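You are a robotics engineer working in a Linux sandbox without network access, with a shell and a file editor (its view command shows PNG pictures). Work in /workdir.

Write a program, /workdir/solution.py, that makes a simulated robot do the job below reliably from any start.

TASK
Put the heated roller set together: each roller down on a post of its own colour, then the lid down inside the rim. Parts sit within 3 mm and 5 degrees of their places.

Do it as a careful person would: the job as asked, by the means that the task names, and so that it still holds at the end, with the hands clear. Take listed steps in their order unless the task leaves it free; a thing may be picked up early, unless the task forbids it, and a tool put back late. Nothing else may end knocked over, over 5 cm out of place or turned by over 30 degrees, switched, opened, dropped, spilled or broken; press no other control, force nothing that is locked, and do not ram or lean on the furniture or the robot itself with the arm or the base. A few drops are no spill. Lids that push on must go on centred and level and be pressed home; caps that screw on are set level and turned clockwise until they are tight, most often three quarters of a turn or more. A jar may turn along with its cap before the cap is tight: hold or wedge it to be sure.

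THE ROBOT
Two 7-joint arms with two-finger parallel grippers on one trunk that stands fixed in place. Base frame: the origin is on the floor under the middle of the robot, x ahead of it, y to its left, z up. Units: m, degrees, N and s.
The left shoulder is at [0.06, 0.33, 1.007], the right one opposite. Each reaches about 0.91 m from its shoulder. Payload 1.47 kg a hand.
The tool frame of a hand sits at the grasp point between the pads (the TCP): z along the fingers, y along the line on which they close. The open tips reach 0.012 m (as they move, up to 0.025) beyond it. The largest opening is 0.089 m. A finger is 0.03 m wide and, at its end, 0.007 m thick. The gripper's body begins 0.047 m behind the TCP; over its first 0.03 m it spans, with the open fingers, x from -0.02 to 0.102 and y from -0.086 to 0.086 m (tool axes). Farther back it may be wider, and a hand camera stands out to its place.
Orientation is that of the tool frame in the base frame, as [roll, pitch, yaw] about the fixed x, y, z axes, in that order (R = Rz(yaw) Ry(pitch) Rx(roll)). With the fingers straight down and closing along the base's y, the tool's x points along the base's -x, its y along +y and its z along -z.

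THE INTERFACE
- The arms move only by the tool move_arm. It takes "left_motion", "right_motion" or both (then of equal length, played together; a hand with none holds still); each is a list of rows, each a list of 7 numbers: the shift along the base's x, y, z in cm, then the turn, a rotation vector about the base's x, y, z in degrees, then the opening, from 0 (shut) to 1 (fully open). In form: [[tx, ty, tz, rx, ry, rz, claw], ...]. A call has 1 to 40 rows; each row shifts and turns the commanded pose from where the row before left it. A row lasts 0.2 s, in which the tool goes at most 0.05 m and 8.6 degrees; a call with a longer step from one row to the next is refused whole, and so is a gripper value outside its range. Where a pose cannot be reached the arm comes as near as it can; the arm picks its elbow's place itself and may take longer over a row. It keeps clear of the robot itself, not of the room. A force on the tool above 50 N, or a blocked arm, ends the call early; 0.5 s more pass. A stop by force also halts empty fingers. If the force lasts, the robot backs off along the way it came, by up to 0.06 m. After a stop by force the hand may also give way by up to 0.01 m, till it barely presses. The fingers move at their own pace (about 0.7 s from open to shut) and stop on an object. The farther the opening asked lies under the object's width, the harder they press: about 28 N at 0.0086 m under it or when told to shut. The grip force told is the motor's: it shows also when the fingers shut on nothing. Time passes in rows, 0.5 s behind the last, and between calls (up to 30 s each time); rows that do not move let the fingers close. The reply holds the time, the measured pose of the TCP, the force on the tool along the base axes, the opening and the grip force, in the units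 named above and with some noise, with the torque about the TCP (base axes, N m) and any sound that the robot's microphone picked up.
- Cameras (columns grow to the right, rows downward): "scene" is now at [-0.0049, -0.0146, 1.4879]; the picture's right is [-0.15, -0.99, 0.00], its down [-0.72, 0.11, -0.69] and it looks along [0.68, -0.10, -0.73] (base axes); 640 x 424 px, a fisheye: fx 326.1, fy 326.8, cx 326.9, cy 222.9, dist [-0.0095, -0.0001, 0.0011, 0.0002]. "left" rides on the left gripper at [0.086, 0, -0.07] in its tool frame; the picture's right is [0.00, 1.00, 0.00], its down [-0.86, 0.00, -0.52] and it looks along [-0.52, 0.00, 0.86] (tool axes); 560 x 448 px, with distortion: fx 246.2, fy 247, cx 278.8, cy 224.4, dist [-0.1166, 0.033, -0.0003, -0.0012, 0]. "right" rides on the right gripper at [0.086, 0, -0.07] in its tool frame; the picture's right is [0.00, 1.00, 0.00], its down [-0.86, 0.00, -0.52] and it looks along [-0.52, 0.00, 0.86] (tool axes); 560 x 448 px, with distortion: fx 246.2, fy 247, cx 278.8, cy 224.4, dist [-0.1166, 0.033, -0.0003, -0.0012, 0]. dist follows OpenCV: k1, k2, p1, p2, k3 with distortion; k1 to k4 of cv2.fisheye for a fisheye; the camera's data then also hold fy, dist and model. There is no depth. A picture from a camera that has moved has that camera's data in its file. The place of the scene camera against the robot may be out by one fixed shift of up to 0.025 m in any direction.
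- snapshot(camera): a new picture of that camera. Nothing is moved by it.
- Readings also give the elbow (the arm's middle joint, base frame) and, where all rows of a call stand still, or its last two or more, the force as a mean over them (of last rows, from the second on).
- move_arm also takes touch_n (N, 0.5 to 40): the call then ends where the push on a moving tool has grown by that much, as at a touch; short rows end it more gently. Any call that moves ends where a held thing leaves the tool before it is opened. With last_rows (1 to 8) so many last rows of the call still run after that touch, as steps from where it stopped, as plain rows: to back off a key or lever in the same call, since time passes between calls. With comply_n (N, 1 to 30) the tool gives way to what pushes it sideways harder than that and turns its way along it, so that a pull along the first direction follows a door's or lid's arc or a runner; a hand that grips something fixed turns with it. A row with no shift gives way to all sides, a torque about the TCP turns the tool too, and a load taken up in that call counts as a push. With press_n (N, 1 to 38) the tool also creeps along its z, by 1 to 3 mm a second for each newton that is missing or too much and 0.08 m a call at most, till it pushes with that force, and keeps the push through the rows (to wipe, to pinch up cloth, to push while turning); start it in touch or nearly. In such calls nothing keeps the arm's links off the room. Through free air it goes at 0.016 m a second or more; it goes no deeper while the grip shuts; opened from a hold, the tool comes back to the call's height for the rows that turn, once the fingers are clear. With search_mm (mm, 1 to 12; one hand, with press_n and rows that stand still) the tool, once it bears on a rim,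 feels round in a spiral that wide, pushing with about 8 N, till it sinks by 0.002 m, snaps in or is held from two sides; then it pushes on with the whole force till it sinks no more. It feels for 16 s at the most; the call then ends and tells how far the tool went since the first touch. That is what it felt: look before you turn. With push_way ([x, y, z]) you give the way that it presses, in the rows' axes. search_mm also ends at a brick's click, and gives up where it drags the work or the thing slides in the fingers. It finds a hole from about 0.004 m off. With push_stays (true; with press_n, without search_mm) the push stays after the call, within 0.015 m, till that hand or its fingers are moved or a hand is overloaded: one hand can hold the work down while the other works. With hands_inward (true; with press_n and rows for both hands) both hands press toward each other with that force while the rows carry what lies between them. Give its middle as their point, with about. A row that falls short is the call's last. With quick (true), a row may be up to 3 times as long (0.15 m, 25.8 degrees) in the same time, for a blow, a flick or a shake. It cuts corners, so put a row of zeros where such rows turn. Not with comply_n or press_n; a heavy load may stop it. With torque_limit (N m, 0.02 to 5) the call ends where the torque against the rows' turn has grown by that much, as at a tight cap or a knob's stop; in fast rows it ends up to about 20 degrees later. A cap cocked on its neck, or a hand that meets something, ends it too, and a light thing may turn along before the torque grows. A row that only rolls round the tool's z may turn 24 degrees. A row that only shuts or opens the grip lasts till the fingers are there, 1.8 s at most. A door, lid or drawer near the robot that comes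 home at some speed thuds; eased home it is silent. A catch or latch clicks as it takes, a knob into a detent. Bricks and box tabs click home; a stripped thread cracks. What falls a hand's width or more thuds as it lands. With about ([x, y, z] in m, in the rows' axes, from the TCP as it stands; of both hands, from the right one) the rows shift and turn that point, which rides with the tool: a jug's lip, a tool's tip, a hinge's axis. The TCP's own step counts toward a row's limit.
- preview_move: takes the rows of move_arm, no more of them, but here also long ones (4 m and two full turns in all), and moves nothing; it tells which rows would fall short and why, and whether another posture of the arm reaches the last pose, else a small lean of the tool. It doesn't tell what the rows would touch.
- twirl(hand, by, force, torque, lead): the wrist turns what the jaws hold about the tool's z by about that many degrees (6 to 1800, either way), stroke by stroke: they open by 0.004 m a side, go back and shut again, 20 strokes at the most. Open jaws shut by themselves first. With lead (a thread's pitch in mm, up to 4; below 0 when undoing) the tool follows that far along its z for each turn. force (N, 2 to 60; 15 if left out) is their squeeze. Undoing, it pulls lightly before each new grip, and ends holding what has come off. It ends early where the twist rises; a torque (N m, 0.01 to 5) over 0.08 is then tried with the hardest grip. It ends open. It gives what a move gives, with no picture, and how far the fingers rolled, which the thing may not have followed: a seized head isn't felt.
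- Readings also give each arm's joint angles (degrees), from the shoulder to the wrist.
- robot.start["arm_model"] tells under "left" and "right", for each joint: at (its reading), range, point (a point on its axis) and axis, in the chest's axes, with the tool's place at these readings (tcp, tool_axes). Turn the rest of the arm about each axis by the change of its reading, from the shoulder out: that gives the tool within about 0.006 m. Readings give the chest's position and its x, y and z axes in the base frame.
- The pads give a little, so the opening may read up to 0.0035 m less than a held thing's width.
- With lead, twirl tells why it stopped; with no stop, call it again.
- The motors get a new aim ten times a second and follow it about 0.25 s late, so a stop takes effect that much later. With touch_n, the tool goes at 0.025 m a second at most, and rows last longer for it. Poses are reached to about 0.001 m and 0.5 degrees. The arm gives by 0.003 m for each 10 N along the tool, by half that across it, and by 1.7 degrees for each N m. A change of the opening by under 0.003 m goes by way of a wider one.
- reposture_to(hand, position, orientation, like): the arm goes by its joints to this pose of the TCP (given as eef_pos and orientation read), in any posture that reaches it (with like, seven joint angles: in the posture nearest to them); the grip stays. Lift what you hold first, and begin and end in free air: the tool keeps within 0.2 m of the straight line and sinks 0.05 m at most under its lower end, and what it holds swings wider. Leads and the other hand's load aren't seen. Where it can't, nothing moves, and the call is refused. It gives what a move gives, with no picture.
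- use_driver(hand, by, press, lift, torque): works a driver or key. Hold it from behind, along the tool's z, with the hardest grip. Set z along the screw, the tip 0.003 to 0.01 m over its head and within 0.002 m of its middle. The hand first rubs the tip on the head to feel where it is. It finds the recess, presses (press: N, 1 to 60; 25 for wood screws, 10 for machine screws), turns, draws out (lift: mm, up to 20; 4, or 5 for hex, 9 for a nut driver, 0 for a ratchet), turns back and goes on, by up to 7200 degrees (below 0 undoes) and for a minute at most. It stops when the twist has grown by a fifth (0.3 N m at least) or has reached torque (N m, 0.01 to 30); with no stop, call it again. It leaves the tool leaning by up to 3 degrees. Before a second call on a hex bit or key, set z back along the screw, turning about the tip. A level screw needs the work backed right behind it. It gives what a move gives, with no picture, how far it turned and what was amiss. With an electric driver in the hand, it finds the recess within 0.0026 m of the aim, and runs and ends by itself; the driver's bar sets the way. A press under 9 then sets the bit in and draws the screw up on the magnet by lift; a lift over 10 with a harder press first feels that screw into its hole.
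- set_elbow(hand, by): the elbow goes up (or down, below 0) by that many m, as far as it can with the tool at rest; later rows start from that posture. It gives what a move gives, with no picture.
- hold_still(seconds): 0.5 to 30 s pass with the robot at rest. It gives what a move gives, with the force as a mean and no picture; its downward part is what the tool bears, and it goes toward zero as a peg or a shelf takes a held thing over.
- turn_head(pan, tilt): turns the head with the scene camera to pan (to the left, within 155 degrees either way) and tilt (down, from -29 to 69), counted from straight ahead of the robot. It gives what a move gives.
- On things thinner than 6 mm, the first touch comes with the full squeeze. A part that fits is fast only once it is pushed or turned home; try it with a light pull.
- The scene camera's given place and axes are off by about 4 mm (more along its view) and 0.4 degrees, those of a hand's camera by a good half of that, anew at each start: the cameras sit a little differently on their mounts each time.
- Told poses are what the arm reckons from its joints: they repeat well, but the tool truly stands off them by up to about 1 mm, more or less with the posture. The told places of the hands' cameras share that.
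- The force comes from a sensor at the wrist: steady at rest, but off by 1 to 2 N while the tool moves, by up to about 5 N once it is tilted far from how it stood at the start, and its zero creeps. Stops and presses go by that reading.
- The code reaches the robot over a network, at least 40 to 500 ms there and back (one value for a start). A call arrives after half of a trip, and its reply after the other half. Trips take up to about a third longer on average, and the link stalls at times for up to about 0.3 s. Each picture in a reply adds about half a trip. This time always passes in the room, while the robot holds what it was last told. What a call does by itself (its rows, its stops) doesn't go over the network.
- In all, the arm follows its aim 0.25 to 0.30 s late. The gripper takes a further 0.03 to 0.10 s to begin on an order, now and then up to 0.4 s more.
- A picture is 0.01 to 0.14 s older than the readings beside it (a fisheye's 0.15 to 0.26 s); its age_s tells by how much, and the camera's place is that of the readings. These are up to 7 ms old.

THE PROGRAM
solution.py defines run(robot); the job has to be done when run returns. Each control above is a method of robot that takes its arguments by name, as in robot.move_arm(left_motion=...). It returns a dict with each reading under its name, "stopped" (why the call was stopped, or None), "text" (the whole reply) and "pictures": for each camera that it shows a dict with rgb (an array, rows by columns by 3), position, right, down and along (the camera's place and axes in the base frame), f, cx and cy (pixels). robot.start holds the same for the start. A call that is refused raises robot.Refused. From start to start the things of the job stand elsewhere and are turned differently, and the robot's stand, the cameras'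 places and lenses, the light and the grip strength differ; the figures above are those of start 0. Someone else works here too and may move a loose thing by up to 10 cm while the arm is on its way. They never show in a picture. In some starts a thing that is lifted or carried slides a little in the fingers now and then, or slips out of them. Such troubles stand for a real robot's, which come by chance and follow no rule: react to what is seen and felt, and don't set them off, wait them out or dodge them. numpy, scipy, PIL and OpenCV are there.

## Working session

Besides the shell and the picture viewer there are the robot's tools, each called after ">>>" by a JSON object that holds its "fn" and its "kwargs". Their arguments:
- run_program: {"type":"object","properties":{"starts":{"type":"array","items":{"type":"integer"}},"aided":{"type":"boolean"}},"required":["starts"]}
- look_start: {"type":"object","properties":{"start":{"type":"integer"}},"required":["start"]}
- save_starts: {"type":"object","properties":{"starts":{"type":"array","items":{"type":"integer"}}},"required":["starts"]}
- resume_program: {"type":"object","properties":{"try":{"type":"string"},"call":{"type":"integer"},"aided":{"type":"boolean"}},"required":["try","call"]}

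Start 0 reads:
time: 0.0
left_eef_pos: [0.4479, 0.1161, 1.0548]
left_orientation: [180.0, 0.0, 180.0]
left_force: [0.0, 0.0, 0.0]
left_wrist_torque: [0.0, 0.0, 0.0]
left_width: 0.0887
left_grasp_force: 0.1
left_joint angles: [27.3, -7.1, 1.5, 110.3, 0.2, 76.8, -151.3]
left_elbow: [0.0728, 0.3219, 1.3042]
right_eef_pos: [0.4068, -0.2203, 1.0482]
right_orientation: [180.0, 0.1, -180.0]
right_force: [0.0, 0.0, 0.0]
right_wrist_torque: [0.0, 0.0, 0.0]
right_width: 0.0887
right_grasp_force: 0.0
right_joint angles: [78.1, -36.0, -45.7, 124.4, -25.1, 83.2, -138.4]
right_elbow: [0.0671, -0.4771, 1.2659]
chest position: [-0.0, -0.0001, 1.0071]
chest axes: [[1.0, -0.0002, 0.0], [0.0002, 1.0, 0.0], [0.0, 0.0, 1.0]]
head pan, tilt: [-8.6, 46.5]
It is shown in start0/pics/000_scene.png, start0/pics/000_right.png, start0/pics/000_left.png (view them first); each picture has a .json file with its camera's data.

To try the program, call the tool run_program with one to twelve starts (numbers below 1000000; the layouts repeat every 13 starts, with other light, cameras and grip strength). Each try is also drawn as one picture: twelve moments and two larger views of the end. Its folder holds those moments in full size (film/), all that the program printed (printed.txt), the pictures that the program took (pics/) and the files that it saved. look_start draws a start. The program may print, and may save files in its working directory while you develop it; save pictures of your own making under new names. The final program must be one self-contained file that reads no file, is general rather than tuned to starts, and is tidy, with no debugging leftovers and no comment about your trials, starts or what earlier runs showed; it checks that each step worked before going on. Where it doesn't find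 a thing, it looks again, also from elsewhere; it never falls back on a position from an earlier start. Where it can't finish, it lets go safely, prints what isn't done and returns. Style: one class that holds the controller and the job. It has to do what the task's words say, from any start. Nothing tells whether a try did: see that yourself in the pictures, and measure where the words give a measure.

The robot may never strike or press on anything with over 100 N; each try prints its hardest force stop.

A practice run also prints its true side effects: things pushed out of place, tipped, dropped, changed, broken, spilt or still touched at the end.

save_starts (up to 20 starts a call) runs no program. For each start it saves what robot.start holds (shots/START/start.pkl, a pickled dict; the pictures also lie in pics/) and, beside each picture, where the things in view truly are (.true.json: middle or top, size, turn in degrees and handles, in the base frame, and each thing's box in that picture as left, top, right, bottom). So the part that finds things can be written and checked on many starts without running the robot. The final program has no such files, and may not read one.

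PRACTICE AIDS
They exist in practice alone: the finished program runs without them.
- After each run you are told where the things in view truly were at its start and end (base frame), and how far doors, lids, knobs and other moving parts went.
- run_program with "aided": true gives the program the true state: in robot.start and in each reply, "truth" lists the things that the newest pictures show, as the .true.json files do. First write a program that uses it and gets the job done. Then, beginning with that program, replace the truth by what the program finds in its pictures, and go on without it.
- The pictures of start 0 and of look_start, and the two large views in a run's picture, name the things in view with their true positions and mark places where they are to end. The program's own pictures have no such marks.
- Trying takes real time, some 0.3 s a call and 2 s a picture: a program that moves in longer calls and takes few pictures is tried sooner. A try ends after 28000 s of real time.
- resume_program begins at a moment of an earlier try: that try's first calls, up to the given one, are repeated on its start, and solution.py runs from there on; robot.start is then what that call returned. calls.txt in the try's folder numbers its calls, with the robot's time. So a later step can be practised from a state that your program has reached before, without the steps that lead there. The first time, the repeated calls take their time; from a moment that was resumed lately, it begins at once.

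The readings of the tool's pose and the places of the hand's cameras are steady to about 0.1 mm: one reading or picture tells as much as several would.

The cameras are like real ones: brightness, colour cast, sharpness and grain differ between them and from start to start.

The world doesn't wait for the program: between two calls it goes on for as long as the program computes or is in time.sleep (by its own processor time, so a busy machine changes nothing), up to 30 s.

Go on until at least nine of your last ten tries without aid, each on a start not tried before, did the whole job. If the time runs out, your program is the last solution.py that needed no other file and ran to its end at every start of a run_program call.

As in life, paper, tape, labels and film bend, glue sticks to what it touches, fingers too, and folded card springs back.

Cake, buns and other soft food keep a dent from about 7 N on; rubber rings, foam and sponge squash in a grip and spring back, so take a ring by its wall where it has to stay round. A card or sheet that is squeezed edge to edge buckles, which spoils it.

```bash
cd /workdir; ls -laR . | head -50; cat start0/pics/*.json; nproc; python3 -c "import cv2, scipy, numpy; print(cv2.__version__, scipy.__version__, numpy.__version__)"
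```

```text
.:
total 16
drwxr-xr-x  4 agent agent 4096 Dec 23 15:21 .
drwxr-xr-x 22 root  root  4096 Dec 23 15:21 ..
drwxr-xr-x  2 agent agent 4096 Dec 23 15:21 pics
drwxr-xr-x  3 agent agent 4096 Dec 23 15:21 start0

./pics:
total 8
drwxr-xr-x 2 agent agent 4096 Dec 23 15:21 .
drwxr-xr-x 4 agent agent 4096 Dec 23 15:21 ..

./start0:
total 12
drwxr-xr-x 3 agent agent 4096 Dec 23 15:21 .
drwxr-xr-x 4 agent agent 4096 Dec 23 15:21 ..
drwxr-xr-x 2 agent agent 4096 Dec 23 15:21 pics

./start0/pics:
total 972
drwxr-xr-x 2 agent agent   4096 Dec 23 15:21 .
drwxr-xr-x 3 agent agent   4096 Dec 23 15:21 ..
-rw-r--r-- 1 agent agent    275 Jan  1  1970 000_left.json
-rw-r--r-- 1 agent agent 300561 Jan  1  1970 000_left.png
-rw-r--r-- 1 agent agent    272 Jan  1  1970 000_right.json
-rw-r--r-- 1 agent agent 333058 Jan  1  1970 000_right.png
-rw-r--r-- 1 agent agent    275 Jan  1  1970 000_scene.json
-rw-r--r-- 1 agent agent 332549 Jan  1  1970 000_scene.png
{"position": [0.3629, 0.1158, 1.1253], "right": [-0.0003, 1.0, 0.0008], "down": [0.8565, -0.0001, 0.5163], "along": [0.5163, 0.0008, -0.8565], "f": 246.2, "cx": 278.8, "cy": 224.4, "fy": 247.0, "dist": [-0.1166, 0.033, -0.0003, -0.0012, 0], "model": "radial", "age_s": 0.027}{"position": [0.3209, -0.2217, 1.1186], "right": [-0.0003, 1.0, 0.0], "down": [0.8563, 0.0003, 0.5164], "along": [0.5164, 0.0001, -0.8563], "f": 246.2, "cx": 278.8, "cy": 224.4, "fy": 247.0, "dist": [-0.1166, 0.033, -0.0003, -0.0012, 0], "model": "radial", "age_s": 0.056}{"position": [-0.0049, -0.0146, 1.4879], "right": [-0.1489, -0.9889, 0.0], "down": [-0.717, 0.108, -0.6887], "along": [0.681, -0.1025, -0.7251], "f": 326.1, "cx": 326.9, "cy": 222.9, "fy": 326.8, "dist": [-0.0095, -0.0001, 0.0011, 0.0002], "model": "fisheye", "age_s": 0.197}2
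4.12.0 1.16.1 2.3.5
```

View /workdir/start0/pics/000_scene.png

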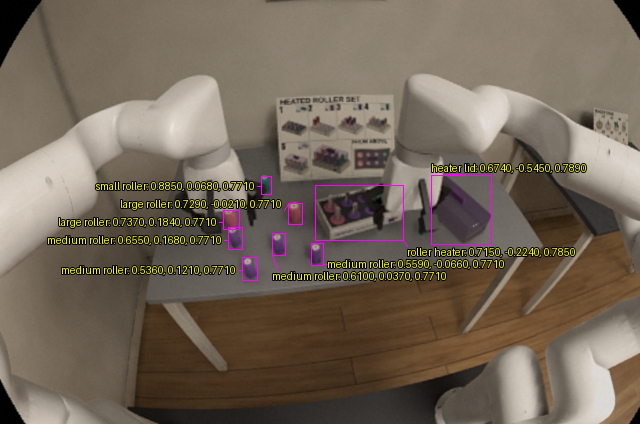

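View /workdir/start0/pics/000_right.png

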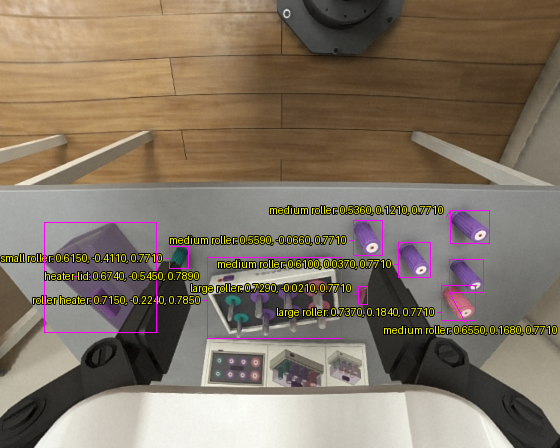

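View /workdir/start0/pics/000_left.png

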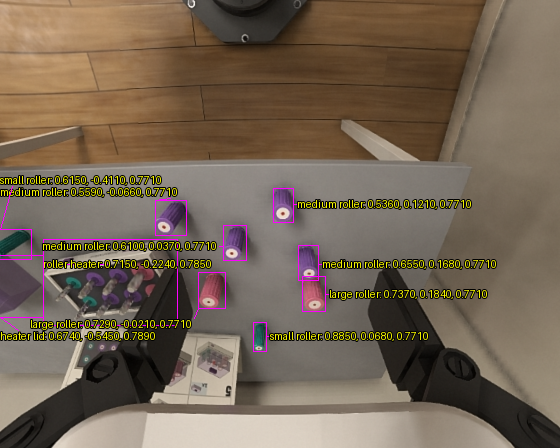

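>>> {"fn": "save_starts", "kwargs": {"starts": [0,1,2,3,4,5,6,7,8,9,10,11,12,13,14,15,16,17,18,19]}}

```text
shots/0: start.pkl, pics/000_scene.true.json, pics/000_right.true.json, pics/000_left.true.json
shots/1: start.pkl, pics/000_scene.true.json, pics/000_right.true.json, pics/000_left.true.json
shots/2: start.pkl, pics/000_scene.true.json, pics/000_right.true.json, pics/000_left.true.json
shots/3: start.pkl, pics/000_scene.true.json, pics/000_right.true.json, pics/000_left.true.json
shots/4: start.pkl, pics/000_scene.true.json, pics/000_right.true.json, pics/000_left.true.json
shots/5: start.pkl, pics/000_scene.true.json, pics/000_right.true.json, pics/000_left.true.json
shots/6: start.pkl, pics/000_scene.true.json, pics/000_right.true.json, pics/000_left.true.json
shots/7: start.pkl, pics/000_scene.true.json, pics/000_right.true.json, pics/000_left.true.json
shots/8: start.pkl, pics/000_scene.true.json, pics/000_right.true.json, pics/000_left.true.json
shots/9: start.pkl, pics/000_scene.true.json, pics/000_right.true.json, pics/000_left.true.json
shots/10: start.pkl, pics/000_scene.true.json, pics/000_right.true.json, pics/000_left.true.json
shots/11: start.pkl, pics/000_scene.true.json, pics/000_right.true.json, pics/000_left.true.json
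shots/12: start.pkl, pics/000_scene.true.json, pics/000_right.true.json, pics/000_left.true.json
shots/13: start.pkl, pics/000_scene.true.json, pics/000_right.true.json, pics/000_left.true.json
shots/14: start.pkl, pics/000_scene.true.json, pics/000_right.true.json, pics/000_left.true.json
shots/15: start.pkl, pics/000_scene.true.json, pics/000_right.true.json, pics/000_left.true.json
shots/16: start.pkl, pics/000_scene.true.json, pics/000_right.true.json, pics/000_left.true.json
shots/17: start.pkl, pics/000_scene.true.json, pics/000_right.true.json, pics/000_left.true.json
shots/18: start.pkl, pics/000_scene.true.json, pics/000_right.true.json, pics/000_left.true.json
shots/19: start.pkl, pics/000_scene.true.json, pics/000_right.true.json, pics/000_left.true.json
```

>>> {"fn": "look_start", "kwargs": {"start": 1}}

```text
time: 0.0
left_eef_pos: [0.4499, 0.1103, 1.0484]
left_orientation: [-179.9, 0.1, 180.0]
left_force: [0.0, 0.0, 0.0]
left_wrist_torque: [0.0, 0.0, 0.0]
left_width: 0.0889
left_grasp_force: 0.1
left_joint angles: [27.3, -6.3, 2.0, 110.5, 0.2, 75.7, -150.8]
left_elbow: [0.0772, 0.3191, 1.304]
right_eef_pos: [0.3882, -0.2524, 1.1041]
right_orientation: [-180.0, 0.1, 180.0]
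right_force: [0.0, 0.0, 0.0]
right_wrist_torque: [0.0, 0.0, 0.0]
right_width: 0.0889
right_grasp_force: 0.1
right_joint angles: [75.9, -40.9, -40.8, 118.3, -25.4, 94.4, -139.4]
right_elbow: [0.0538, -0.4951, 1.2542]
chest position: [-0.0, 0.0002, 1.007]
chest axes: [[1.0, -0.0002, 0.0], [0.0002, 1.0, 0.0], [0.0, 0.0, 1.0]]
head pan, tilt: [0.4, 61.5]
pictures: runs/002_start1/pics/000_scene.png, runs/002_start1/pics/000_right.png, runs/002_start1/pics/000_left.png
```

```bash
cd /workdir; ls shots/0 shots/0/pics; cat shots/0/pics/000_scene.true.json; echo; cat shots/0/pics/000_right.true.json; python3 -c "
import pickle
d=pickle.load(open('shots/0/start.pkl','rb'))
for k,v in d.items():
    if k=='pictures':
        for c,p in v.items(): print(c,{a:(b if a!='rgb' else b.shape) for a,b in p.items()})
    else: print(k,v)
"
```

```text
shots/0:
pics
start.pkl

shots/0/pics:
000_left.json
000_left.png
000_left.true.json
000_right.json
000_right.png
000_right.true.json
000_scene.json
000_scene.png
000_scene.true.json
{"time_s": 0.0, "things": [{"name": "roller heater", "centre": [0.715, -0.224, 0.785], "size": [0.25, 0.143, 0.09], "yaw": -78.0, "tilt": 0, "foot_top_z": [0.74, 0.83], "box": [315, 185, 403, 240]}, {"name": "large roller", "centre": [0.729, -0.021, 0.771], "size": [0.038, 0.038, 0.063], "yaw": -5.0, "tilt": 0, "foot_top_z": [0.74, 0.803], "box": [288, 203, 302, 224]}, {"name": "large roller", "centre": [0.737, 0.184, 0.771], "size": [0.038, 0.038, 0.063], "yaw": -75.0, "tilt": 0, "foot_top_z": [0.74, 0.803], "box": [223, 210, 239, 229]}, {"name": "medium roller", "centre": [0.536, 0.121, 0.771], "size": [0.031, 0.031, 0.063], "yaw": 137.0, "tilt": 0, "foot_top_z": [0.74, 0.803], "box": [242, 257, 257, 280]}, {"name": "medium roller", "centre": [0.559, -0.066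, 0.771], "size": [0.031, 0.031, 0.063], "yaw": 157.0, "tilt": 0, "foot_top_z": [0.74, 0.803], "box": [311, 243, 323, 265]}, {"name": "medium roller", "centre": [0.655, 0.168, 0.771], "size": [0.031, 0.031, 0.063], "yaw": 79.0, "tilt": 0, "foot_top_z": [0.74, 0.803], "box": [228, 227, 242, 249]}, {"name": "medium roller", "centre": [0.61, 0.037, 0.771], "size": [0.031, 0.031, 0.063], "yaw": 63.0, "tilt": 0, "foot_top_z": [0.74, 0.803], "box": [272, 233, 285, 255]}, {"name": "small roller", "centre": [0.885, 0.068, 0.771], "size": [0.025, 0.025, 0.063], "yaw": -153.0, "tilt": 0, "foot_top_z": [0.74, 0.803], "box": [261, 176, 271, 194]}, {"name": "small roller", "centre": [0.615, -0.411, 0.771], "size": [0.025, 0.025, 0.063], "yaw": -160.0, "tilt": 0, "foot_top_z": [0.74, 0.803]}, {"name": "heater lid", "centre": [0.674, -0.545, 0.789], "size": [0.23, 0.118, 0.098], "yaw": 21.0, "tilt": 0, "foot_top_z": [0.74, 0.838], "box": [431, 175, 491, 244]}]}
{"time_s": 0.0, "things": [{"name": "roller heater", "centre": [0.715, -0.224, 0.785], "size": [0.25, 0.143, 0.09], "yaw": -78.0, "tilt": 0, "foot_top_z": [0.74, 0.83], "box": [207, 257, 341, 338]}, {"name": "large roller", "centre": [0.729, -0.021, 0.771], "size": [0.038, 0.038, 0.063], "yaw": -5.0, "tilt": 0, "foot_top_z": [0.74, 0.803], "box": [358, 286, 367, 304]}, {"name": "large roller", "centre": [0.737, 0.184, 0.771], "size": [0.038, 0.038, 0.063], "yaw": -75.0, "tilt": 0, "foot_top_z": [0.74, 0.803], "box": [441, 285, 475, 320]}, {"name": "medium roller", "centre": [0.536, 0.121, 0.771], "size": [0.031, 0.031, 0.063], "yaw": 137.0, "tilt": 0, "foot_top_z": [0.74, 0.803], "box": [450, 210, 489, 243]}, {"name": "medium roller", "centre": [0.559, -0.066, 0.771], "size": [0.031, 0.031, 0.063], "yaw": 157.0, "tilt": 0, "foot_top_z":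 [0.74, 0.803], "box": [353, 220, 382, 255]}, {"name": "medium roller", "centre": [0.655, 0.168, 0.771], "size": [0.031, 0.031, 0.063], "yaw": 79.0, "tilt": 0, "foot_top_z": [0.74, 0.803], "box": [449, 259, 483, 292]}, {"name": "medium roller", "centre": [0.61, 0.037, 0.771], "size": [0.031, 0.031, 0.063], "yaw": 63.0, "tilt": 0, "foot_top_z": [0.74, 0.803], "box": [398, 242, 430, 277]}, {"name": "small roller", "centre": [0.885, 0.068, 0.771], "size": [0.025, 0.025, 0.063], "yaw": -153.0, "tilt": 0, "foot_top_z": [0.74, 0.803]}, {"name": "small roller", "centre": [0.615, -0.411, 0.771], "size": [0.025, 0.025, 0.063], "yaw": -160.0, "tilt": 0, "foot_top_z": [0.74, 0.803], "box": [169, 246, 188, 268]}, {"name": "heater lid", "centre": [0.674, -0.545, 0.789], "size": [0.23, 0.118, 0.098], "yaw": 21.0, "tilt": 0, "foot_top_z": [0.74, 0.838], "box": [44, 222, 156, 332]}]}stopped None
text time: 0.0
left_eef_pos: [0.4479, 0.1161, 1.0548]
left_orientation: [180.0, 0.0, 180.0]
left_force: [0.0, 0.0, 0.0]
left_wrist_torque: [0.0, 0.0, 0.0]
left_width: 0.0887
left_grasp_force: 0.1
left_joint angles: [27.3, -7.1, 1.5, 110.3, 0.2, 76.8, -151.3]
left_elbow: [0.0728, 0.3219, 1.3042]
right_eef_pos: [0.4068, -0.2203, 1.0482]
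right_orientation: [180.0, 0.1, -180.0]
right_force: [0.0, 0.0, 0.0]
right_wrist_torque: [0.0, 0.0, 0.0]
right_width: 0.0887
right_grasp_force: 0.0
right_joint angles: [78.1, -36.0, -45.7, 124.4, -25.1, 83.2, -138.4]
right_elbow: [0.0671, -0.4771, 1.2659]
chest position: [-0.0, -0.0001, 1.0071]
chest axes: [[1.0, -0.0002, 0.0], [0.0002, 1.0, 0.0], [0.0, 0.0, 1.0]]
head pan, tilt: [-8.6, 46.5]
time 0.0
left_eef_pos [0.4479, 0.1161, 1.0548]
left_orientation [180.0, 0.0, 180.0]
left_force [0.0, 0.0, 0.0]
left_wrist_torque [0.0, 0.0, 0.0]
left_width 0.0887
left_grasp_force 0.1
left_joint angles [27.3, -7.1, 1.5, 110.3, 0.2, 76.8, -151.3]
left_elbow [0.0728, 0.3219, 1.3042]
right_eef_pos [0.4068, -0.2203, 1.0482]
right_orientation [180.0, 0.1, -180.0]
right_force [0.0, 0.0, 0.0]
right_wrist_torque [0.0, 0.0, 0.0]
right_width 0.0887
right_grasp_force 0.0
right_joint angles [78.1, -36.0, -45.7, 124.4, -25.1, 83.2, -138.4]
right_elbow [0.0671, -0.4771, 1.2659]
chest position [-0.0, -0.0001, 1.0071]
chest axes [[1.0, -0.0002, 0.0], [0.0002, 1.0, 0.0], [0.0, 0.0, 1.0]]
head pan, tilt [-8.6, 46.5]
scene {'position': array([-0.0049, -0.0146,  1.4879]), 'right': array([-0.1489, -0.9889,  0.    ]), 'down': array([-0.717 ,  0.108 , -0.6887]), 'along': array([ 0.681 , -0.1025, -0.7251]), 'f': 326.1, 'cx': 326.9, 'cy': 222.9, 'fy': 326.8, 'dist': array([-0.0095, -0.0001,  0.0011,  0.0002]), 'model': 'fisheye', 'age_s': 0.197, 'rgb': (424, 640, 3)}
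right {'position': array([ 0.3209, -0.2217,  1.1186]), 'right': array([-3.e-04,  1.e+00,  0.e+00]), 'down': array([8.563e-01, 3.000e-04, 5.164e-01]), 'along': array([ 5.164e-01,  1.000e-04, -8.563e-01]), 'f': 246.2, 'cx': 278.8, 'cy': 224.4, 'fy': 247.0, 'dist': array([-0.1166,  0.033 , -0.0003, -0.0012,  0.    ]), 'model': 'radial', 'age_s': 0.056, 'rgb': (448, 560, 3)}
left {'position': array([0.3629, 0.1158, 1.1253]), 'right': array([-3.e-04,  1.e+00,  8.e-04]), 'down': array([ 8.565e-01, -1.000e-04,  5.163e-01]), 'along': array([ 5.163e-01,  8.000e-04, -8.565e-01]), 'f': 246.2, 'cx': 278.8, 'cy': 224.4, 'fy': 247.0, 'dist': array([-0.1166,  0.033 , -0.0003, -0.0012,  0.    ]), 'model': 'radial', 'age_s': 0.027, 'rgb': (448, 560, 3)}
arm_model {'left': {'at': [27.26, -7.14, 1.51, 110.32, 0.16, 76.81, -151.29], 'range': [[-175.0, 175.0], [-116.0, 118.0], [-175.0, 175.0], [-3.0, 181.0], [-175.0, 175.0], [-95.0, 178.0], [-175.0, 175.0]], 'point': [[0.06, 0.33, 0.0], [0.06, 0.33, 0.0], [0.0276, 0.3467, 0.2907], [0.0733, 0.3216, 0.2973], [0.3811, 0.1527, 0.2946], [0.3811, 0.1527, 0.2946], [0.4478, 0.1162, 0.1976]], 'axis': [[0.0, 0.0, -1.0], [0.458, 0.889, 0.0], [0.1105, -0.0569, -0.9922], [0.4811, 0.8767, 0.0033], [-0.854, 0.4678, 0.228], [0.4805, 0.877, 0.0005], [-0.0004, -0.0004, 1.0]], 'slides': [False, False, False, False, False, False, False], 'tcp': [0.4479, 0.1162, 0.0479], 'tool_axes': [[-1.0, 0.0002, -0.0004], [0.0002, 1.0, 0.0004], [0.0004, 0.0004, -1.0]]}, 'right': {'at': [78.06, -35.98, -45.7, 124.38, -25.12, 83.19, -138.42], 'range': [[-175.0, 175.0], [-116.0, 118.0], [-175.0, 175.0], [-3.0, 181.0], [-175.0, 175.0], [-95.0, 178.0], [-175.0, 175.0]], 'point': [[0.06, -0.33, 0.0], [0.06, -0.33, 0.0], [0.0244, -0.4984, 0.2371], [0.0673, -0.4772, 0.2586], [0.3498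, -0.2706, 0.2878], [0.3498, -0.2706, 0.2878], [0.4068, -0.2203, 0.1909]], 'axis': [[0.0, 0.0, 1.0], [-0.9784, 0.2069, 0.0], [-0.1216, -0.5748, 0.8092], [-0.5634, 0.7112, 0.4205], [0.7431, 0.6586, -0.1183], [-0.6634, 0.7483, -0.001], [0.001, -0.0005, -1.0]], 'slides': [False, False, False, False, False, False, False], 'tcp': [0.4069, -0.2204, 0.0411], 'tool_axes': [[-1.0, 0.0005, -0.001], [0.0005, 1.0, -0.0005], [0.001, -0.0005, -1.0]]}}
```

View /workdir/runs/002_start1/pics/000_scene.png

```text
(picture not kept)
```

```bash
cd /workdir; cat > tab.py <<'E'
import json,pickle,numpy as np,cv2
for s in range(20):
    T={}
    for c in ['scene','left','right']:
        for t in json.load(open(f'shots/{s}/pics/000_{c}.true.json'))['things']:
            T[(t['name'],tuple(t['centre']))]=t
    d=pickle.load(open(f'shots/{s}/start.pkl','rb'))
    print('---',s,d['left_eef_pos'],d['right_eef_pos'],d['head pan, tilt'],d['chest position'],d['pictures']['scene']['position'], [ (p['f'],p['rgb'].shape[:2]) for p in d['pictures'].values()])
    for k,t in sorted(T.items()):
        if 'heater' in t['name']: print('  ',t['name'],t['centre'],t['size'],t['yaw'],t['foot_top_z'],[k for k in t if k not in('name','centre','size','yaw','tilt','foot_top_z','box')])
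    print('  ',' '.join(f"{t['name'][0]}({t['centre'][0]:.2f},{t['centre'][1]:.2f},{t['size'][0]},{t['size'][2]},{t['tilt']})" for k,t in sorted(T.items()) if 'heater' not in t['name']))
ims=[pickle.load(open(f'shots/{s}/start.pkl','rb'))['pictures']['scene']['rgb'] for s in range(12)]
m=np.vstack([np.hstack(ims[i*3:i*3+3]) for i in range(4)])
cv2.imwrite('m.png',m[...,::-1])
E
python3 tab.py
```

```text
--- 0 [0.4479, 0.1161, 1.0548] [0.4068, -0.2203, 1.0482] [-8.6, 46.5] [-0.0, -0.0001, 1.0071] [-0.0049 -0.0146  1.4879] [(326.1, (424, 640)), (246.2, (448, 560)), (246.2, (448, 560))]
   heater lid [0.674, -0.545, 0.789] [0.23, 0.118, 0.098] 21.0 [0.74, 0.838] []
   roller heater [0.715, -0.224, 0.785] [0.25, 0.143, 0.09] -78.0 [0.74, 0.83] []
   l(0.73,-0.02,0.038,0.063,0) l(0.74,0.18,0.038,0.063,0) m(0.54,0.12,0.031,0.063,0) m(0.56,-0.07,0.031,0.063,0) m(0.61,0.04,0.031,0.063,0) m(0.66,0.17,0.031,0.063,0) s(0.61,-0.41,0.025,0.063,0) s(0.89,0.07,0.025,0.063,0)
--- 1 [0.4499, 0.1103, 1.0484] [0.3882, -0.2524, 1.1041] [0.4, 61.5] [-0.0, 0.0002, 1.007] [-2.4500e-02  6.0000e-04  1.4648e+00] [(326.1, (424, 640)), (246.2, (448, 560)), (246.2, (448, 560))]
   heater lid [0.652, -0.488, 0.789] [0.23, 0.118, 0.098] 171.0 [0.74, 0.838] []
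   roller heater [0.706, -0.196, 0.785] [0.25, 0.143, 0.09] -83.0 [0.74, 0.83] []
   l(0.57,-0.12,0.038,0.063,0) l(0.65,0.06,0.038,0.063,0) m(0.55,0.01,0.031,0.063,0) m(0.62,0.14,0.031,0.063,0) m(0.64,-0.01,0.031,0.063,0) m(0.77,0.07,0.031,0.063,0) s(0.53,0.08,0.025,0.063,0) s(0.54,-0.32,0.025,0.063,0)
--- 2 [0.4515, 0.6672, 1.044] [0.4037, -0.2269, 1.0661] [9.5, 47.8] [-0.0002, -0.0001, 1.0071] [-0.0067  0.016   1.4857] [(326.1, (424, 640)), (246.2, (448, 560)), (246.2, (448, 560))]
   heater lid [0.732, -0.551, 0.789] [0.23, 0.118, 0.098] 11.0 [0.74, 0.838] []
   roller heater [0.654, -0.25, 0.785] [0.25, 0.143, 0.09] 70.0 [0.74, 0.83] []
   l(0.74,0.22,0.038,0.063,0) l(0.82,-0.10,0.038,0.063,0) m(0.64,-0.05,0.031,0.063,0) m(0.68,0.20,0.031,0.063,0) m(0.70,-0.01,0.031,0.063,0) m(0.72,0.05,0.031,0.063,0) s(0.74,0.12,0.025,0.063,0) s(0.84,-0.19,0.025,0.063,0)
--- 3 [0.4202, 0.5044, 1.0685] [0.4519, -0.4544, 1.0188] [-22.3, 45.6] [0.0, 0.0001, 1.0071] [-0.0103 -0.0376  1.4895] [(326.1, (424, 640)), (246.2, (448, 560)), (246.2, (448, 560))]
   heater lid [0.663, -0.628, 0.789] [0.23, 0.118, 0.098] 41.0 [0.74, 0.838] []
   roller heater [0.715, -0.361, 0.785] [0.25, 0.143, 0.09] 163.0 [0.74, 0.83] []
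   l(0.56,0.07,0.038,0.063,0) l(0.79,-0.04,0.038,0.063,0) m(0.53,-0.31,0.031,0.063,0) m(0.54,-0.07,0.031,0.063,0) m(0.64,-0.02,0.031,0.063,0) m(0.68,-0.21,0.031,0.063,0) s(0.56,-0.18,0.025,0.063,0) s(0.68,0.07,0.025,0.063,0)
--- 4 [0.4656, 0.6495, 1.0594] [0.4024, -0.2287, 1.0481] [-31.0, 68.8] [-0.0, -0.0001, 1.0071] [-0.0459 -0.0336  1.4558] [(326.1, (424, 640)), (246.2, (448, 560)), (246.2, (448, 560))]
   heater lid [0.614, -0.484, 0.789] [0.23, 0.118, 0.098] 84.0 [0.74, 0.838] []
   roller heater [0.682, -0.2, 0.785] [0.25, 0.143, 0.09] -90.0 [0.74, 0.83] []
   l(0.55,-0.30,0.038,0.063,0) l(0.70,0.15,0.038,0.063,0) m(0.57,-0.12,0.031,0.063,0) m(0.63,0.10,0.031,0.063,0) m(0.69,0.01,0.031,0.063,0) m(0.82,-0.04,0.031,0.063,0) s(0.58,0.03,0.025,0.063,0) s(0.82,-0.12,0.025,0.063,0)
--- 5 [0.367, 0.137, 1.0938] [0.4406, -0.2542, 1.0898] [-19.8, 51.6] [0.0, -0.0001, 1.0069] [-0.0156 -0.0311  1.4794] [(326.1, (424, 640)), (246.2, (448, 560)), (246.2, (448, 560))]
   heater lid [0.651, -0.45, 0.789] [0.23, 0.118, 0.098] -135.0 [0.74, 0.838] []
   roller heater [0.678, -0.205, 0.785] [0.25, 0.143, 0.09] -4.0 [0.74, 0.83] []
   l(0.57,0.07,0.038,0.063,0) l(0.79,-0.04,0.038,0.063,0) m(0.54,0.14,0.031,0.063,0) m(0.58,0.00,0.031,0.063,0) m(0.69,0.19,0.031,0.063,0) m(0.72,-0.05,0.031,0.063,0) s(0.57,-0.05,0.025,0.063,0) s(0.72,0.13,0.025,0.063,0)
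--- 6 [0.3743, 0.1144, 1.0779] [0.4335, -0.1612, 0.9984] [-8.0, 44.9] [0.0, 0.0, 1.0071] [-0.003  -0.0139  1.4907] [(326.1, (424, 640)), (246.2, (448, 560)), (246.2, (448, 560))]
   heater lid [0.676, -0.468, 0.789] [0.23, 0.118, 0.098] -72.0 [0.74, 0.838] []
   roller heater [0.69, -0.189, 0.785] [0.25, 0.143, 0.09] -14.0 [0.74, 0.83] []
   l(0.62,0.04,0.038,0.063,0) l(0.77,-0.04,0.038,0.063,0) m(0.54,0.05,0.031,0.063,0) m(0.70,-0.04,0.031,0.063,0) m(0.73,0.15,0.031,0.063,0) m(0.79,0.03,0.031,0.063,0) s(0.52,0.21,0.025,0.063,0) s(0.55,0.14,0.025,0.063,0)
--- 7 [0.4397, 0.1457, 1.004] [0.4606, -0.3307, 1.0083] [-19.8, 64.5] [0.0002, 0.0, 1.0071] [-0.0338 -0.0246  1.4608] [(326.1, (424, 640)), (246.2, (448, 560)), (246.2, (448, 560))]
   heater lid [0.701, -0.547, 0.789] [0.23, 0.118, 0.098] 156.0 [0.74, 0.838] []
   roller heater [0.728, -0.312, 0.785] [0.25, 0.143, 0.09] 1.0 [0.74, 0.83] []
   l(0.53,-0.24,0.038,0.063,0) l(0.66,-0.05,0.038,0.063,0) m(0.53,0.00,0.031,0.063,0) m(0.57,-0.14,0.031,0.063,0) m(0.64,0.01,0.031,0.063,0) m(0.74,-0.13,0.031,0.063,0) s(0.70,0.11,0.025,0.063,0) s(0.73,-0.19,0.025,0.063,0)
--- 8 [0.4307, 0.1699, 1.065] [0.4268, -0.1782, 1.0073] [0.8, 46.0] [-0.0001, 0.0001, 1.0071] [-3.3000e-03  1.4000e-03  1.4887e+00] [(326.1, (424, 640)), (246.2, (448, 560)), (246.2, (448, 560))]
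   heater lid [0.708, -0.393, 0.789] [0.23, 0.118, 0.098] -66.0 [0.74, 0.838] []
   roller heater [0.619, -0.067, 0.785] [0.25, 0.143, 0.09] 7.0 [0.74, 0.83] []
   l(0.73,0.32,0.038,0.063,0) l(0.75,0.16,0.038,0.063,0) m(0.60,-0.21,0.031,0.063,0) m(0.62,0.20,0.031,0.063,0) m(0.62,0.13,0.031,0.063,0) m(0.83,-0.01,0.031,0.063,0) s(0.54,0.26,0.025,0.063,0) s(0.85,-0.14,0.025,0.063,0)
--- 9 [0.4182, 0.1987, 1.0109] [0.412, -0.2112, 1.0709] [-16.2, 27.0] [0.0001, 0.0, 1.007] [ 0.0084 -0.032   1.5245] [(326.1, (424, 640)), (246.2, (448, 560)), (246.2, (448, 560))]
   heater lid [0.64, -0.392, 0.789] [0.23, 0.118, 0.098] -157.0 [0.74, 0.838] []
   roller heater [0.67, -0.192, 0.785] [0.25, 0.143, 0.09] 177.0 [0.74, 0.83] []
   l(0.65,0.04,0.038,0.063,0) l(0.67,-0.05,0.038,0.063,0) m(0.59,0.15,0.031,0.063,0) m(0.69,0.23,0.031,0.063,0) m(0.74,0.15,0.031,0.063,0) m(0.75,0.08,0.031,0.063,0) s(0.56,-0.02,0.025,0.063,0) s(0.81,-0.06,0.025,0.063,0)
--- 10 [0.3847, 0.0726, 1.0548] [0.4007, -0.2328, 1.0346] [-22.5, 37.9] [-0.0001, -0.0, 1.007] [-0.0031 -0.041   1.5032] [(326.1, (424, 640)), (246.2, (448, 560)), (246.2, (448, 560))]
   heater lid [0.636, -0.58, 0.789] [0.23, 0.118, 0.098] 105.0 [0.74, 0.838] []
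   roller heater [0.712, -0.32, 0.785] [0.25, 0.143, 0.09] 176.0 [0.74, 0.83] []
   l(0.62,-0.13,0.038,0.063,0) l(0.71,0.08,0.038,0.063,0) m(0.54,-0.10,0.031,0.063,0) m(0.72,-0.08,0.031,0.063,0) m(0.83,-0.11,0.031,0.063,0) m(0.90,0.12,0.031,0.063,0) s(0.53,0.04,0.025,0.063,0) s(0.62,-0.02,0.025,0.063,0)
--- 11 [0.3833, 0.5664, 1.0677] [0.4131, -0.2098, 1.0536] [-1.6, 45.9] [-0.0001, -0.0002, 1.007] [-0.0032 -0.0028  1.4889] [(326.1, (424, 640)), (246.2, (448, 560)), (246.2, (448, 560))]
   heater lid [0.706, -0.435, 0.789] [0.23, 0.118, 0.098] -101.0 [0.74, 0.838] []
   roller heater [0.732, -0.15, 0.785] [0.25, 0.143, 0.09] -90.0 [0.74, 0.83] []
   l(0.69,0.01,0.038,0.063,0) l(0.70,0.08,0.038,0.063,0) m(0.62,-0.11,0.031,0.063,0) m(0.63,0.10,0.031,0.063,0) m(0.84,0.03,0.031,0.063,0) m(0.89,-0.09,0.031,0.063,0) s(0.60,-0.19,0.025,0.063,0) s(0.60,0.02,0.025,0.063,0)
--- 12 [0.4529, 0.6643, 1.0628] [0.4312, -0.1678, 1.0075] [-7.3, 56.4] [-0.0001, -0.0001, 1.0072] [-0.0176 -0.0108  1.472 ] [(326.1, (424, 640)), (246.2, (448, 560)), (246.2, (448, 560))]
   heater lid [0.693, -0.426, 0.789] [0.23, 0.118, 0.098] -110.0 [0.74, 0.838] []
   roller heater [0.735, -0.143, 0.785] [0.25, 0.143, 0.09] 91.0 [0.74, 0.83] []
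   l(0.71,0.06,0.038,0.063,0) l(0.86,-0.04,0.038,0.063,0) m(0.57,0.13,0.031,0.063,0) m(0.61,-0.16,0.031,0.063,0) m(0.66,0.01,0.031,0.063,0) m(0.85,0.16,0.031,0.063,0) s(0.62,0.07,0.025,0.063,0) s(0.76,0.24,0.025,0.063,0)
--- 13 [0.448, 0.1141, 1.054] [0.4015, -0.2806, 1.0822] [-18.5, 52.6] [-0.0, -0.0001, 1.0069] [-0.0162 -0.0288  1.4778] [(326.1, (424, 640)), (246.2, (448, 560)), (246.2, (448, 560))]
   heater lid [0.674, -0.545, 0.789] [0.23, 0.118, 0.098] 21.0 [0.74, 0.838] []
   roller heater [0.715, -0.224, 0.785] [0.25, 0.143, 0.09] -78.0 [0.74, 0.83] []
   l(0.73,-0.02,0.038,0.063,0) l(0.74,0.18,0.038,0.063,0) m(0.54,0.12,0.031,0.063,0) m(0.56,-0.07,0.031,0.063,0) m(0.61,0.04,0.031,0.063,0) m(0.66,0.17,0.031,0.063,0) s(0.61,-0.41,0.025,0.063,0) s(0.89,0.07,0.025,0.063,0)
--- 14 [0.4881, 0.6179, 1.0121] [0.4769, -0.2744, 1.0178] [-9.4, 63.7] [-0.0002, -0.0, 1.007] [-0.0291 -0.0121  1.4619] [(326.1, (424, 640)), (246.2, (448, 560)), (246.2, (448, 560))]
   heater lid [0.652, -0.488, 0.789] [0.23, 0.118, 0.098] 171.0 [0.74, 0.838] []
   roller heater [0.706, -0.196, 0.785] [0.25, 0.143, 0.09] -83.0 [0.74, 0.83] []
   l(0.57,-0.12,0.038,0.063,0) l(0.65,0.06,0.038,0.063,0) m(0.55,0.01,0.031,0.063,0) m(0.62,0.14,0.031,0.063,0) m(0.64,-0.01,0.031,0.063,0) m(0.77,0.07,0.031,0.063,0) s(0.53,0.08,0.025,0.063,0) s(0.54,-0.32,0.025,0.063,0)
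--- 15 [0.4212, 0.1917, 1.0737] [0.4147, -0.2056, 1.0262] [3.5, 56.7] [0.0003, 0.0001, 1.0069] [-0.0174  0.0052  1.4717] [(326.1, (424, 640)), (246.2, (448, 560)), (246.2, (448, 560))]
   heater lid [0.732, -0.551, 0.789] [0.23, 0.118, 0.098] 11.0 [0.74, 0.838] []
   roller heater [0.654, -0.25, 0.785] [0.25, 0.143, 0.09] 70.0 [0.74, 0.83] []
   l(0.74,0.22,0.038,0.063,0) l(0.82,-0.10,0.038,0.063,0) m(0.64,-0.05,0.031,0.063,0) m(0.68,0.20,0.031,0.063,0) m(0.70,-0.01,0.031,0.063,0) m(0.72,0.05,0.031,0.063,0) s(0.74,0.12,0.025,0.063,0) s(0.84,-0.19,0.025,0.063,0)
--- 16 [0.4631, 0.0134, 1.0642] [0.4172, -0.3326, 1.0585] [-13.2, 41.1] [0.0002, -0.0, 1.0071] [-7.0000e-04 -2.3700e-02  1.4975e+00] [(326.1, (424, 640)), (246.2, (448, 560)), (246.2, (448, 560))]
   heater lid [0.663, -0.628, 0.789] [0.23, 0.118, 0.098] 41.0 [0.74, 0.838] []
   roller heater [0.715, -0.361, 0.785] [0.25, 0.143, 0.09] 163.0 [0.74, 0.83] []
   l(0.56,0.07,0.038,0.063,0) l(0.79,-0.04,0.038,0.063,0) m(0.53,-0.31,0.031,0.063,0) m(0.54,-0.07,0.031,0.063,0) m(0.64,-0.02,0.031,0.063,0) m(0.68,-0.21,0.031,0.063,0) s(0.56,-0.18,0.025,0.063,0) s(0.68,0.07,0.025,0.063,0)
--- 17 [0.4314, 0.167, 1.0526] [0.3627, -0.1476, 1.0857] [-1.1, 48.5] [0.0001, 0.0, 1.0069] [-0.0063 -0.0017  1.4845] [(326.1, (424, 640)), (246.2, (448, 560)), (246.2, (448, 560))]
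   heater lid [0.614, -0.484, 0.789] [0.23, 0.118, 0.098] 84.0 [0.74, 0.838] []
   roller heater [0.682, -0.2, 0.785] [0.25, 0.143, 0.09] -90.0 [0.74, 0.83] []
   l(0.55,-0.30,0.038,0.063,0) l(0.70,0.15,0.038,0.063,0) m(0.57,-0.12,0.031,0.063,0) m(0.63,0.10,0.031,0.063,0) m(0.69,0.01,0.031,0.063,0) m(0.82,-0.04,0.031,0.063,0) s(0.58,0.03,0.025,0.063,0) s(0.82,-0.12,0.025,0.063,0)
--- 18 [0.4219, 0.1904, 1.012] [0.4252, -0.183, 1.0025] [-26.6, 58.3] [-0.0001, -0.0002, 1.0069] [-0.0284 -0.0368  1.4692] [(326.1, (424, 640)), (246.2, (448, 560)), (246.2, (448, 560))]
   heater lid [0.651, -0.45, 0.789] [0.23, 0.118, 0.098] -135.0 [0.74, 0.838] []
   roller heater [0.678, -0.205, 0.785] [0.25, 0.143, 0.09] -4.0 [0.74, 0.83] []
   l(0.57,0.07,0.038,0.063,0) l(0.79,-0.04,0.038,0.063,0) m(0.54,0.14,0.031,0.063,0) m(0.58,0.00,0.031,0.063,0) m(0.69,0.19,0.031,0.063,0) m(0.72,-0.05,0.031,0.063,0) s(0.57,-0.05,0.025,0.063,0) s(0.72,0.13,0.025,0.063,0)
--- 19 [0.3613, 0.1504, 1.086] [0.3678, -0.1347, 1.0973] [1.1, 47.6] [-0.0, 0.0001, 1.0069] [-0.0051  0.0018  1.4861] [(326.1, (424, 640)), (246.2, (448, 560)), (246.2, (448, 560))]
   heater lid [0.676, -0.468, 0.789] [0.23, 0.118, 0.098] -72.0 [0.74, 0.838] []
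   roller heater [0.69, -0.189, 0.785] [0.25, 0.143, 0.09] -14.0 [0.74, 0.83] []
   l(0.62,0.04,0.038,0.063,0) l(0.77,-0.04,0.038,0.063,0) m(0.54,0.05,0.031,0.063,0) m(0.70,-0.04,0.031,0.063,0) m(0.73,0.15,0.031,0.063,0) m(0.79,0.03,0.031,0.063,0) s(0.52,0.21,0.025,0.063,0) s(0.55,0.14,0.025,0.063,0)
```

View /workdir/m.png

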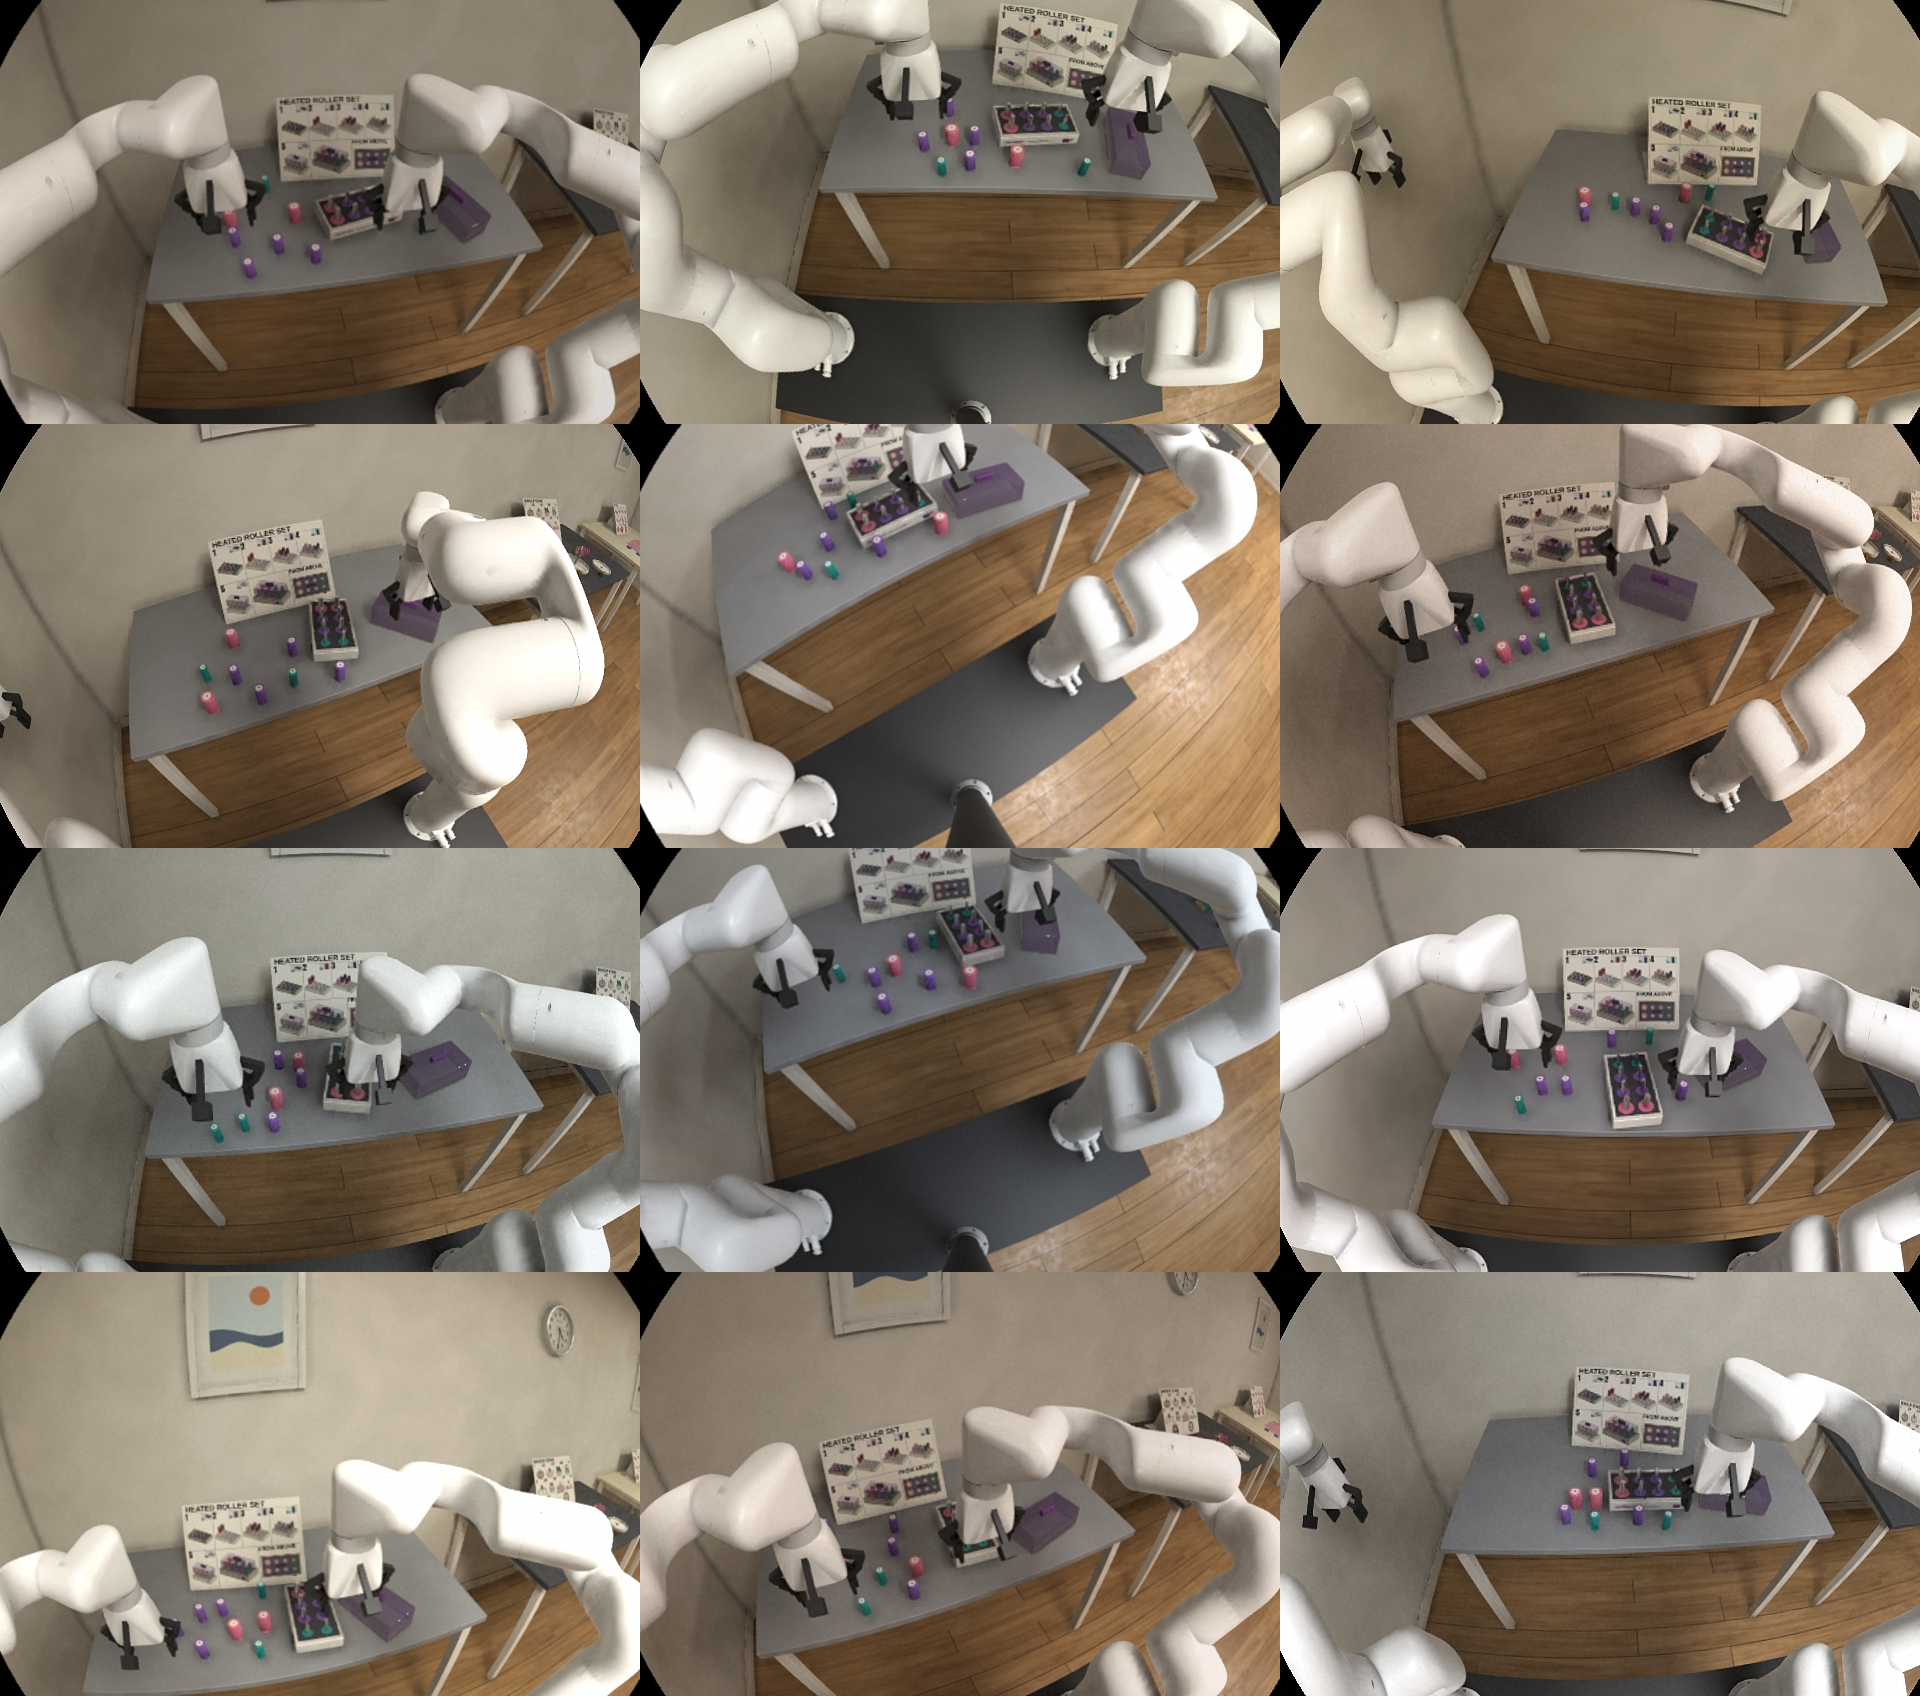

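```bash
cd /workdir; cat > ex_base.py <<'E'
import numpy as np, pickle, time
from scipy.spatial.transform import Rotation as Rot
def Rof(o): return Rot.from_euler('xyz',o,degrees=True).as_matrix()
R0=Rof([180,0,180])
def ori(yaw,tilt):
    # fingers lean outward along heading yaw by tilt
    return (Rot.from_euler('z',yaw,degrees=True)*Rot.from_euler('y',-tilt,degrees=True)).as_matrix()@R0
class B:
    def __init__(s,robot):
        s.r=robot; s.last=robot.start; s.n=0; s.grip={'left':1.,'right':1.}
    def pose(s,h): return np.array(s.last[h+'_eef_pos']),Rof(s.last[h+'_orientation'])
    def rows(s,h,p,R,g=None,step=0.04):
        p0,Ra=s.pose(h)
        d=np.array(p)-p0; rv=Rot.from_matrix(R@Ra.T).as_rotvec(degrees=True)
        n=max(1,int(np.ceil(max(np.linalg.norm(d)/step,np.linalg.norm(rv)/8))))
        if g is not None: s.grip[h]=g
        return [[*(d/n*100),*(rv/n),s.grip[h]] for _ in range(n)]
    def go(s,h,p,R,g=None,step=0.04,**k):
        rows=s.rows(h,p,R,g,step)
        t=time.time()
        s.last=s.r.move_arm(**{h+'_motion':[[float(x) for x in r] for r in rows]},**k)
        print('GO',h,np.round(p,3),'->',s.last[h+'_eef_pos'],s.last[h+'_orientation'],s.last['stopped'],list(s.last['pictures']),s.last['time'],round(time.time()-t,1))
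        return s.last
    def snap(s,c,name):
        r=s.r.snapshot(camera=c)
        pickle.dump(r,open(f'{name}.pkl','wb'))
        return r
E
cat ex_base.py > solution.py; cat >> solution.py <<'E'
def run(robot):
    b=B(robot)
    print([a for a in dir(robot) if not a.startswith('_')])
    print(robot.start.get('truth'))
    r=b.go('right',[0.62,-0.2,0.98],ori(0,0)); print(r['text']); print(r.keys())
    r=b.snap('right','a0'); print(r['text'])
    b.go('right',[0.66,-0.2,0.90],ori(0,0)); b.snap('right','a1')
    b.go('right',[0.70,-0.2,0.88],ori(0,0)); b.snap('right','a2')
    b.go('right',[0.72,-0.2,0.90],ori(0,-20)); b.snap('right','a3')
    b.go('right',[0.72,-0.2,0.93],ori(0,40)); b.snap('right','a4')
    b.go('right',[0.84,-0.2,0.93],ori(0,45)); b.snap('right','a5')
    b.go('right',[0.60,-0.48,0.95],ori(0,0)); b.snap('right','a6')
    b.go('right',[0.65,-0.48,0.90],ori(0,0)); b.snap('right','a7')
    b.go('left',[0.55,0.1,0.90],ori(0,0)); b.snap('left','a8')
    b.go('left',[0.62,0.141,0.84],ori(0,0)); b.snap('left','a9')
E
```

```text
(no output)
```

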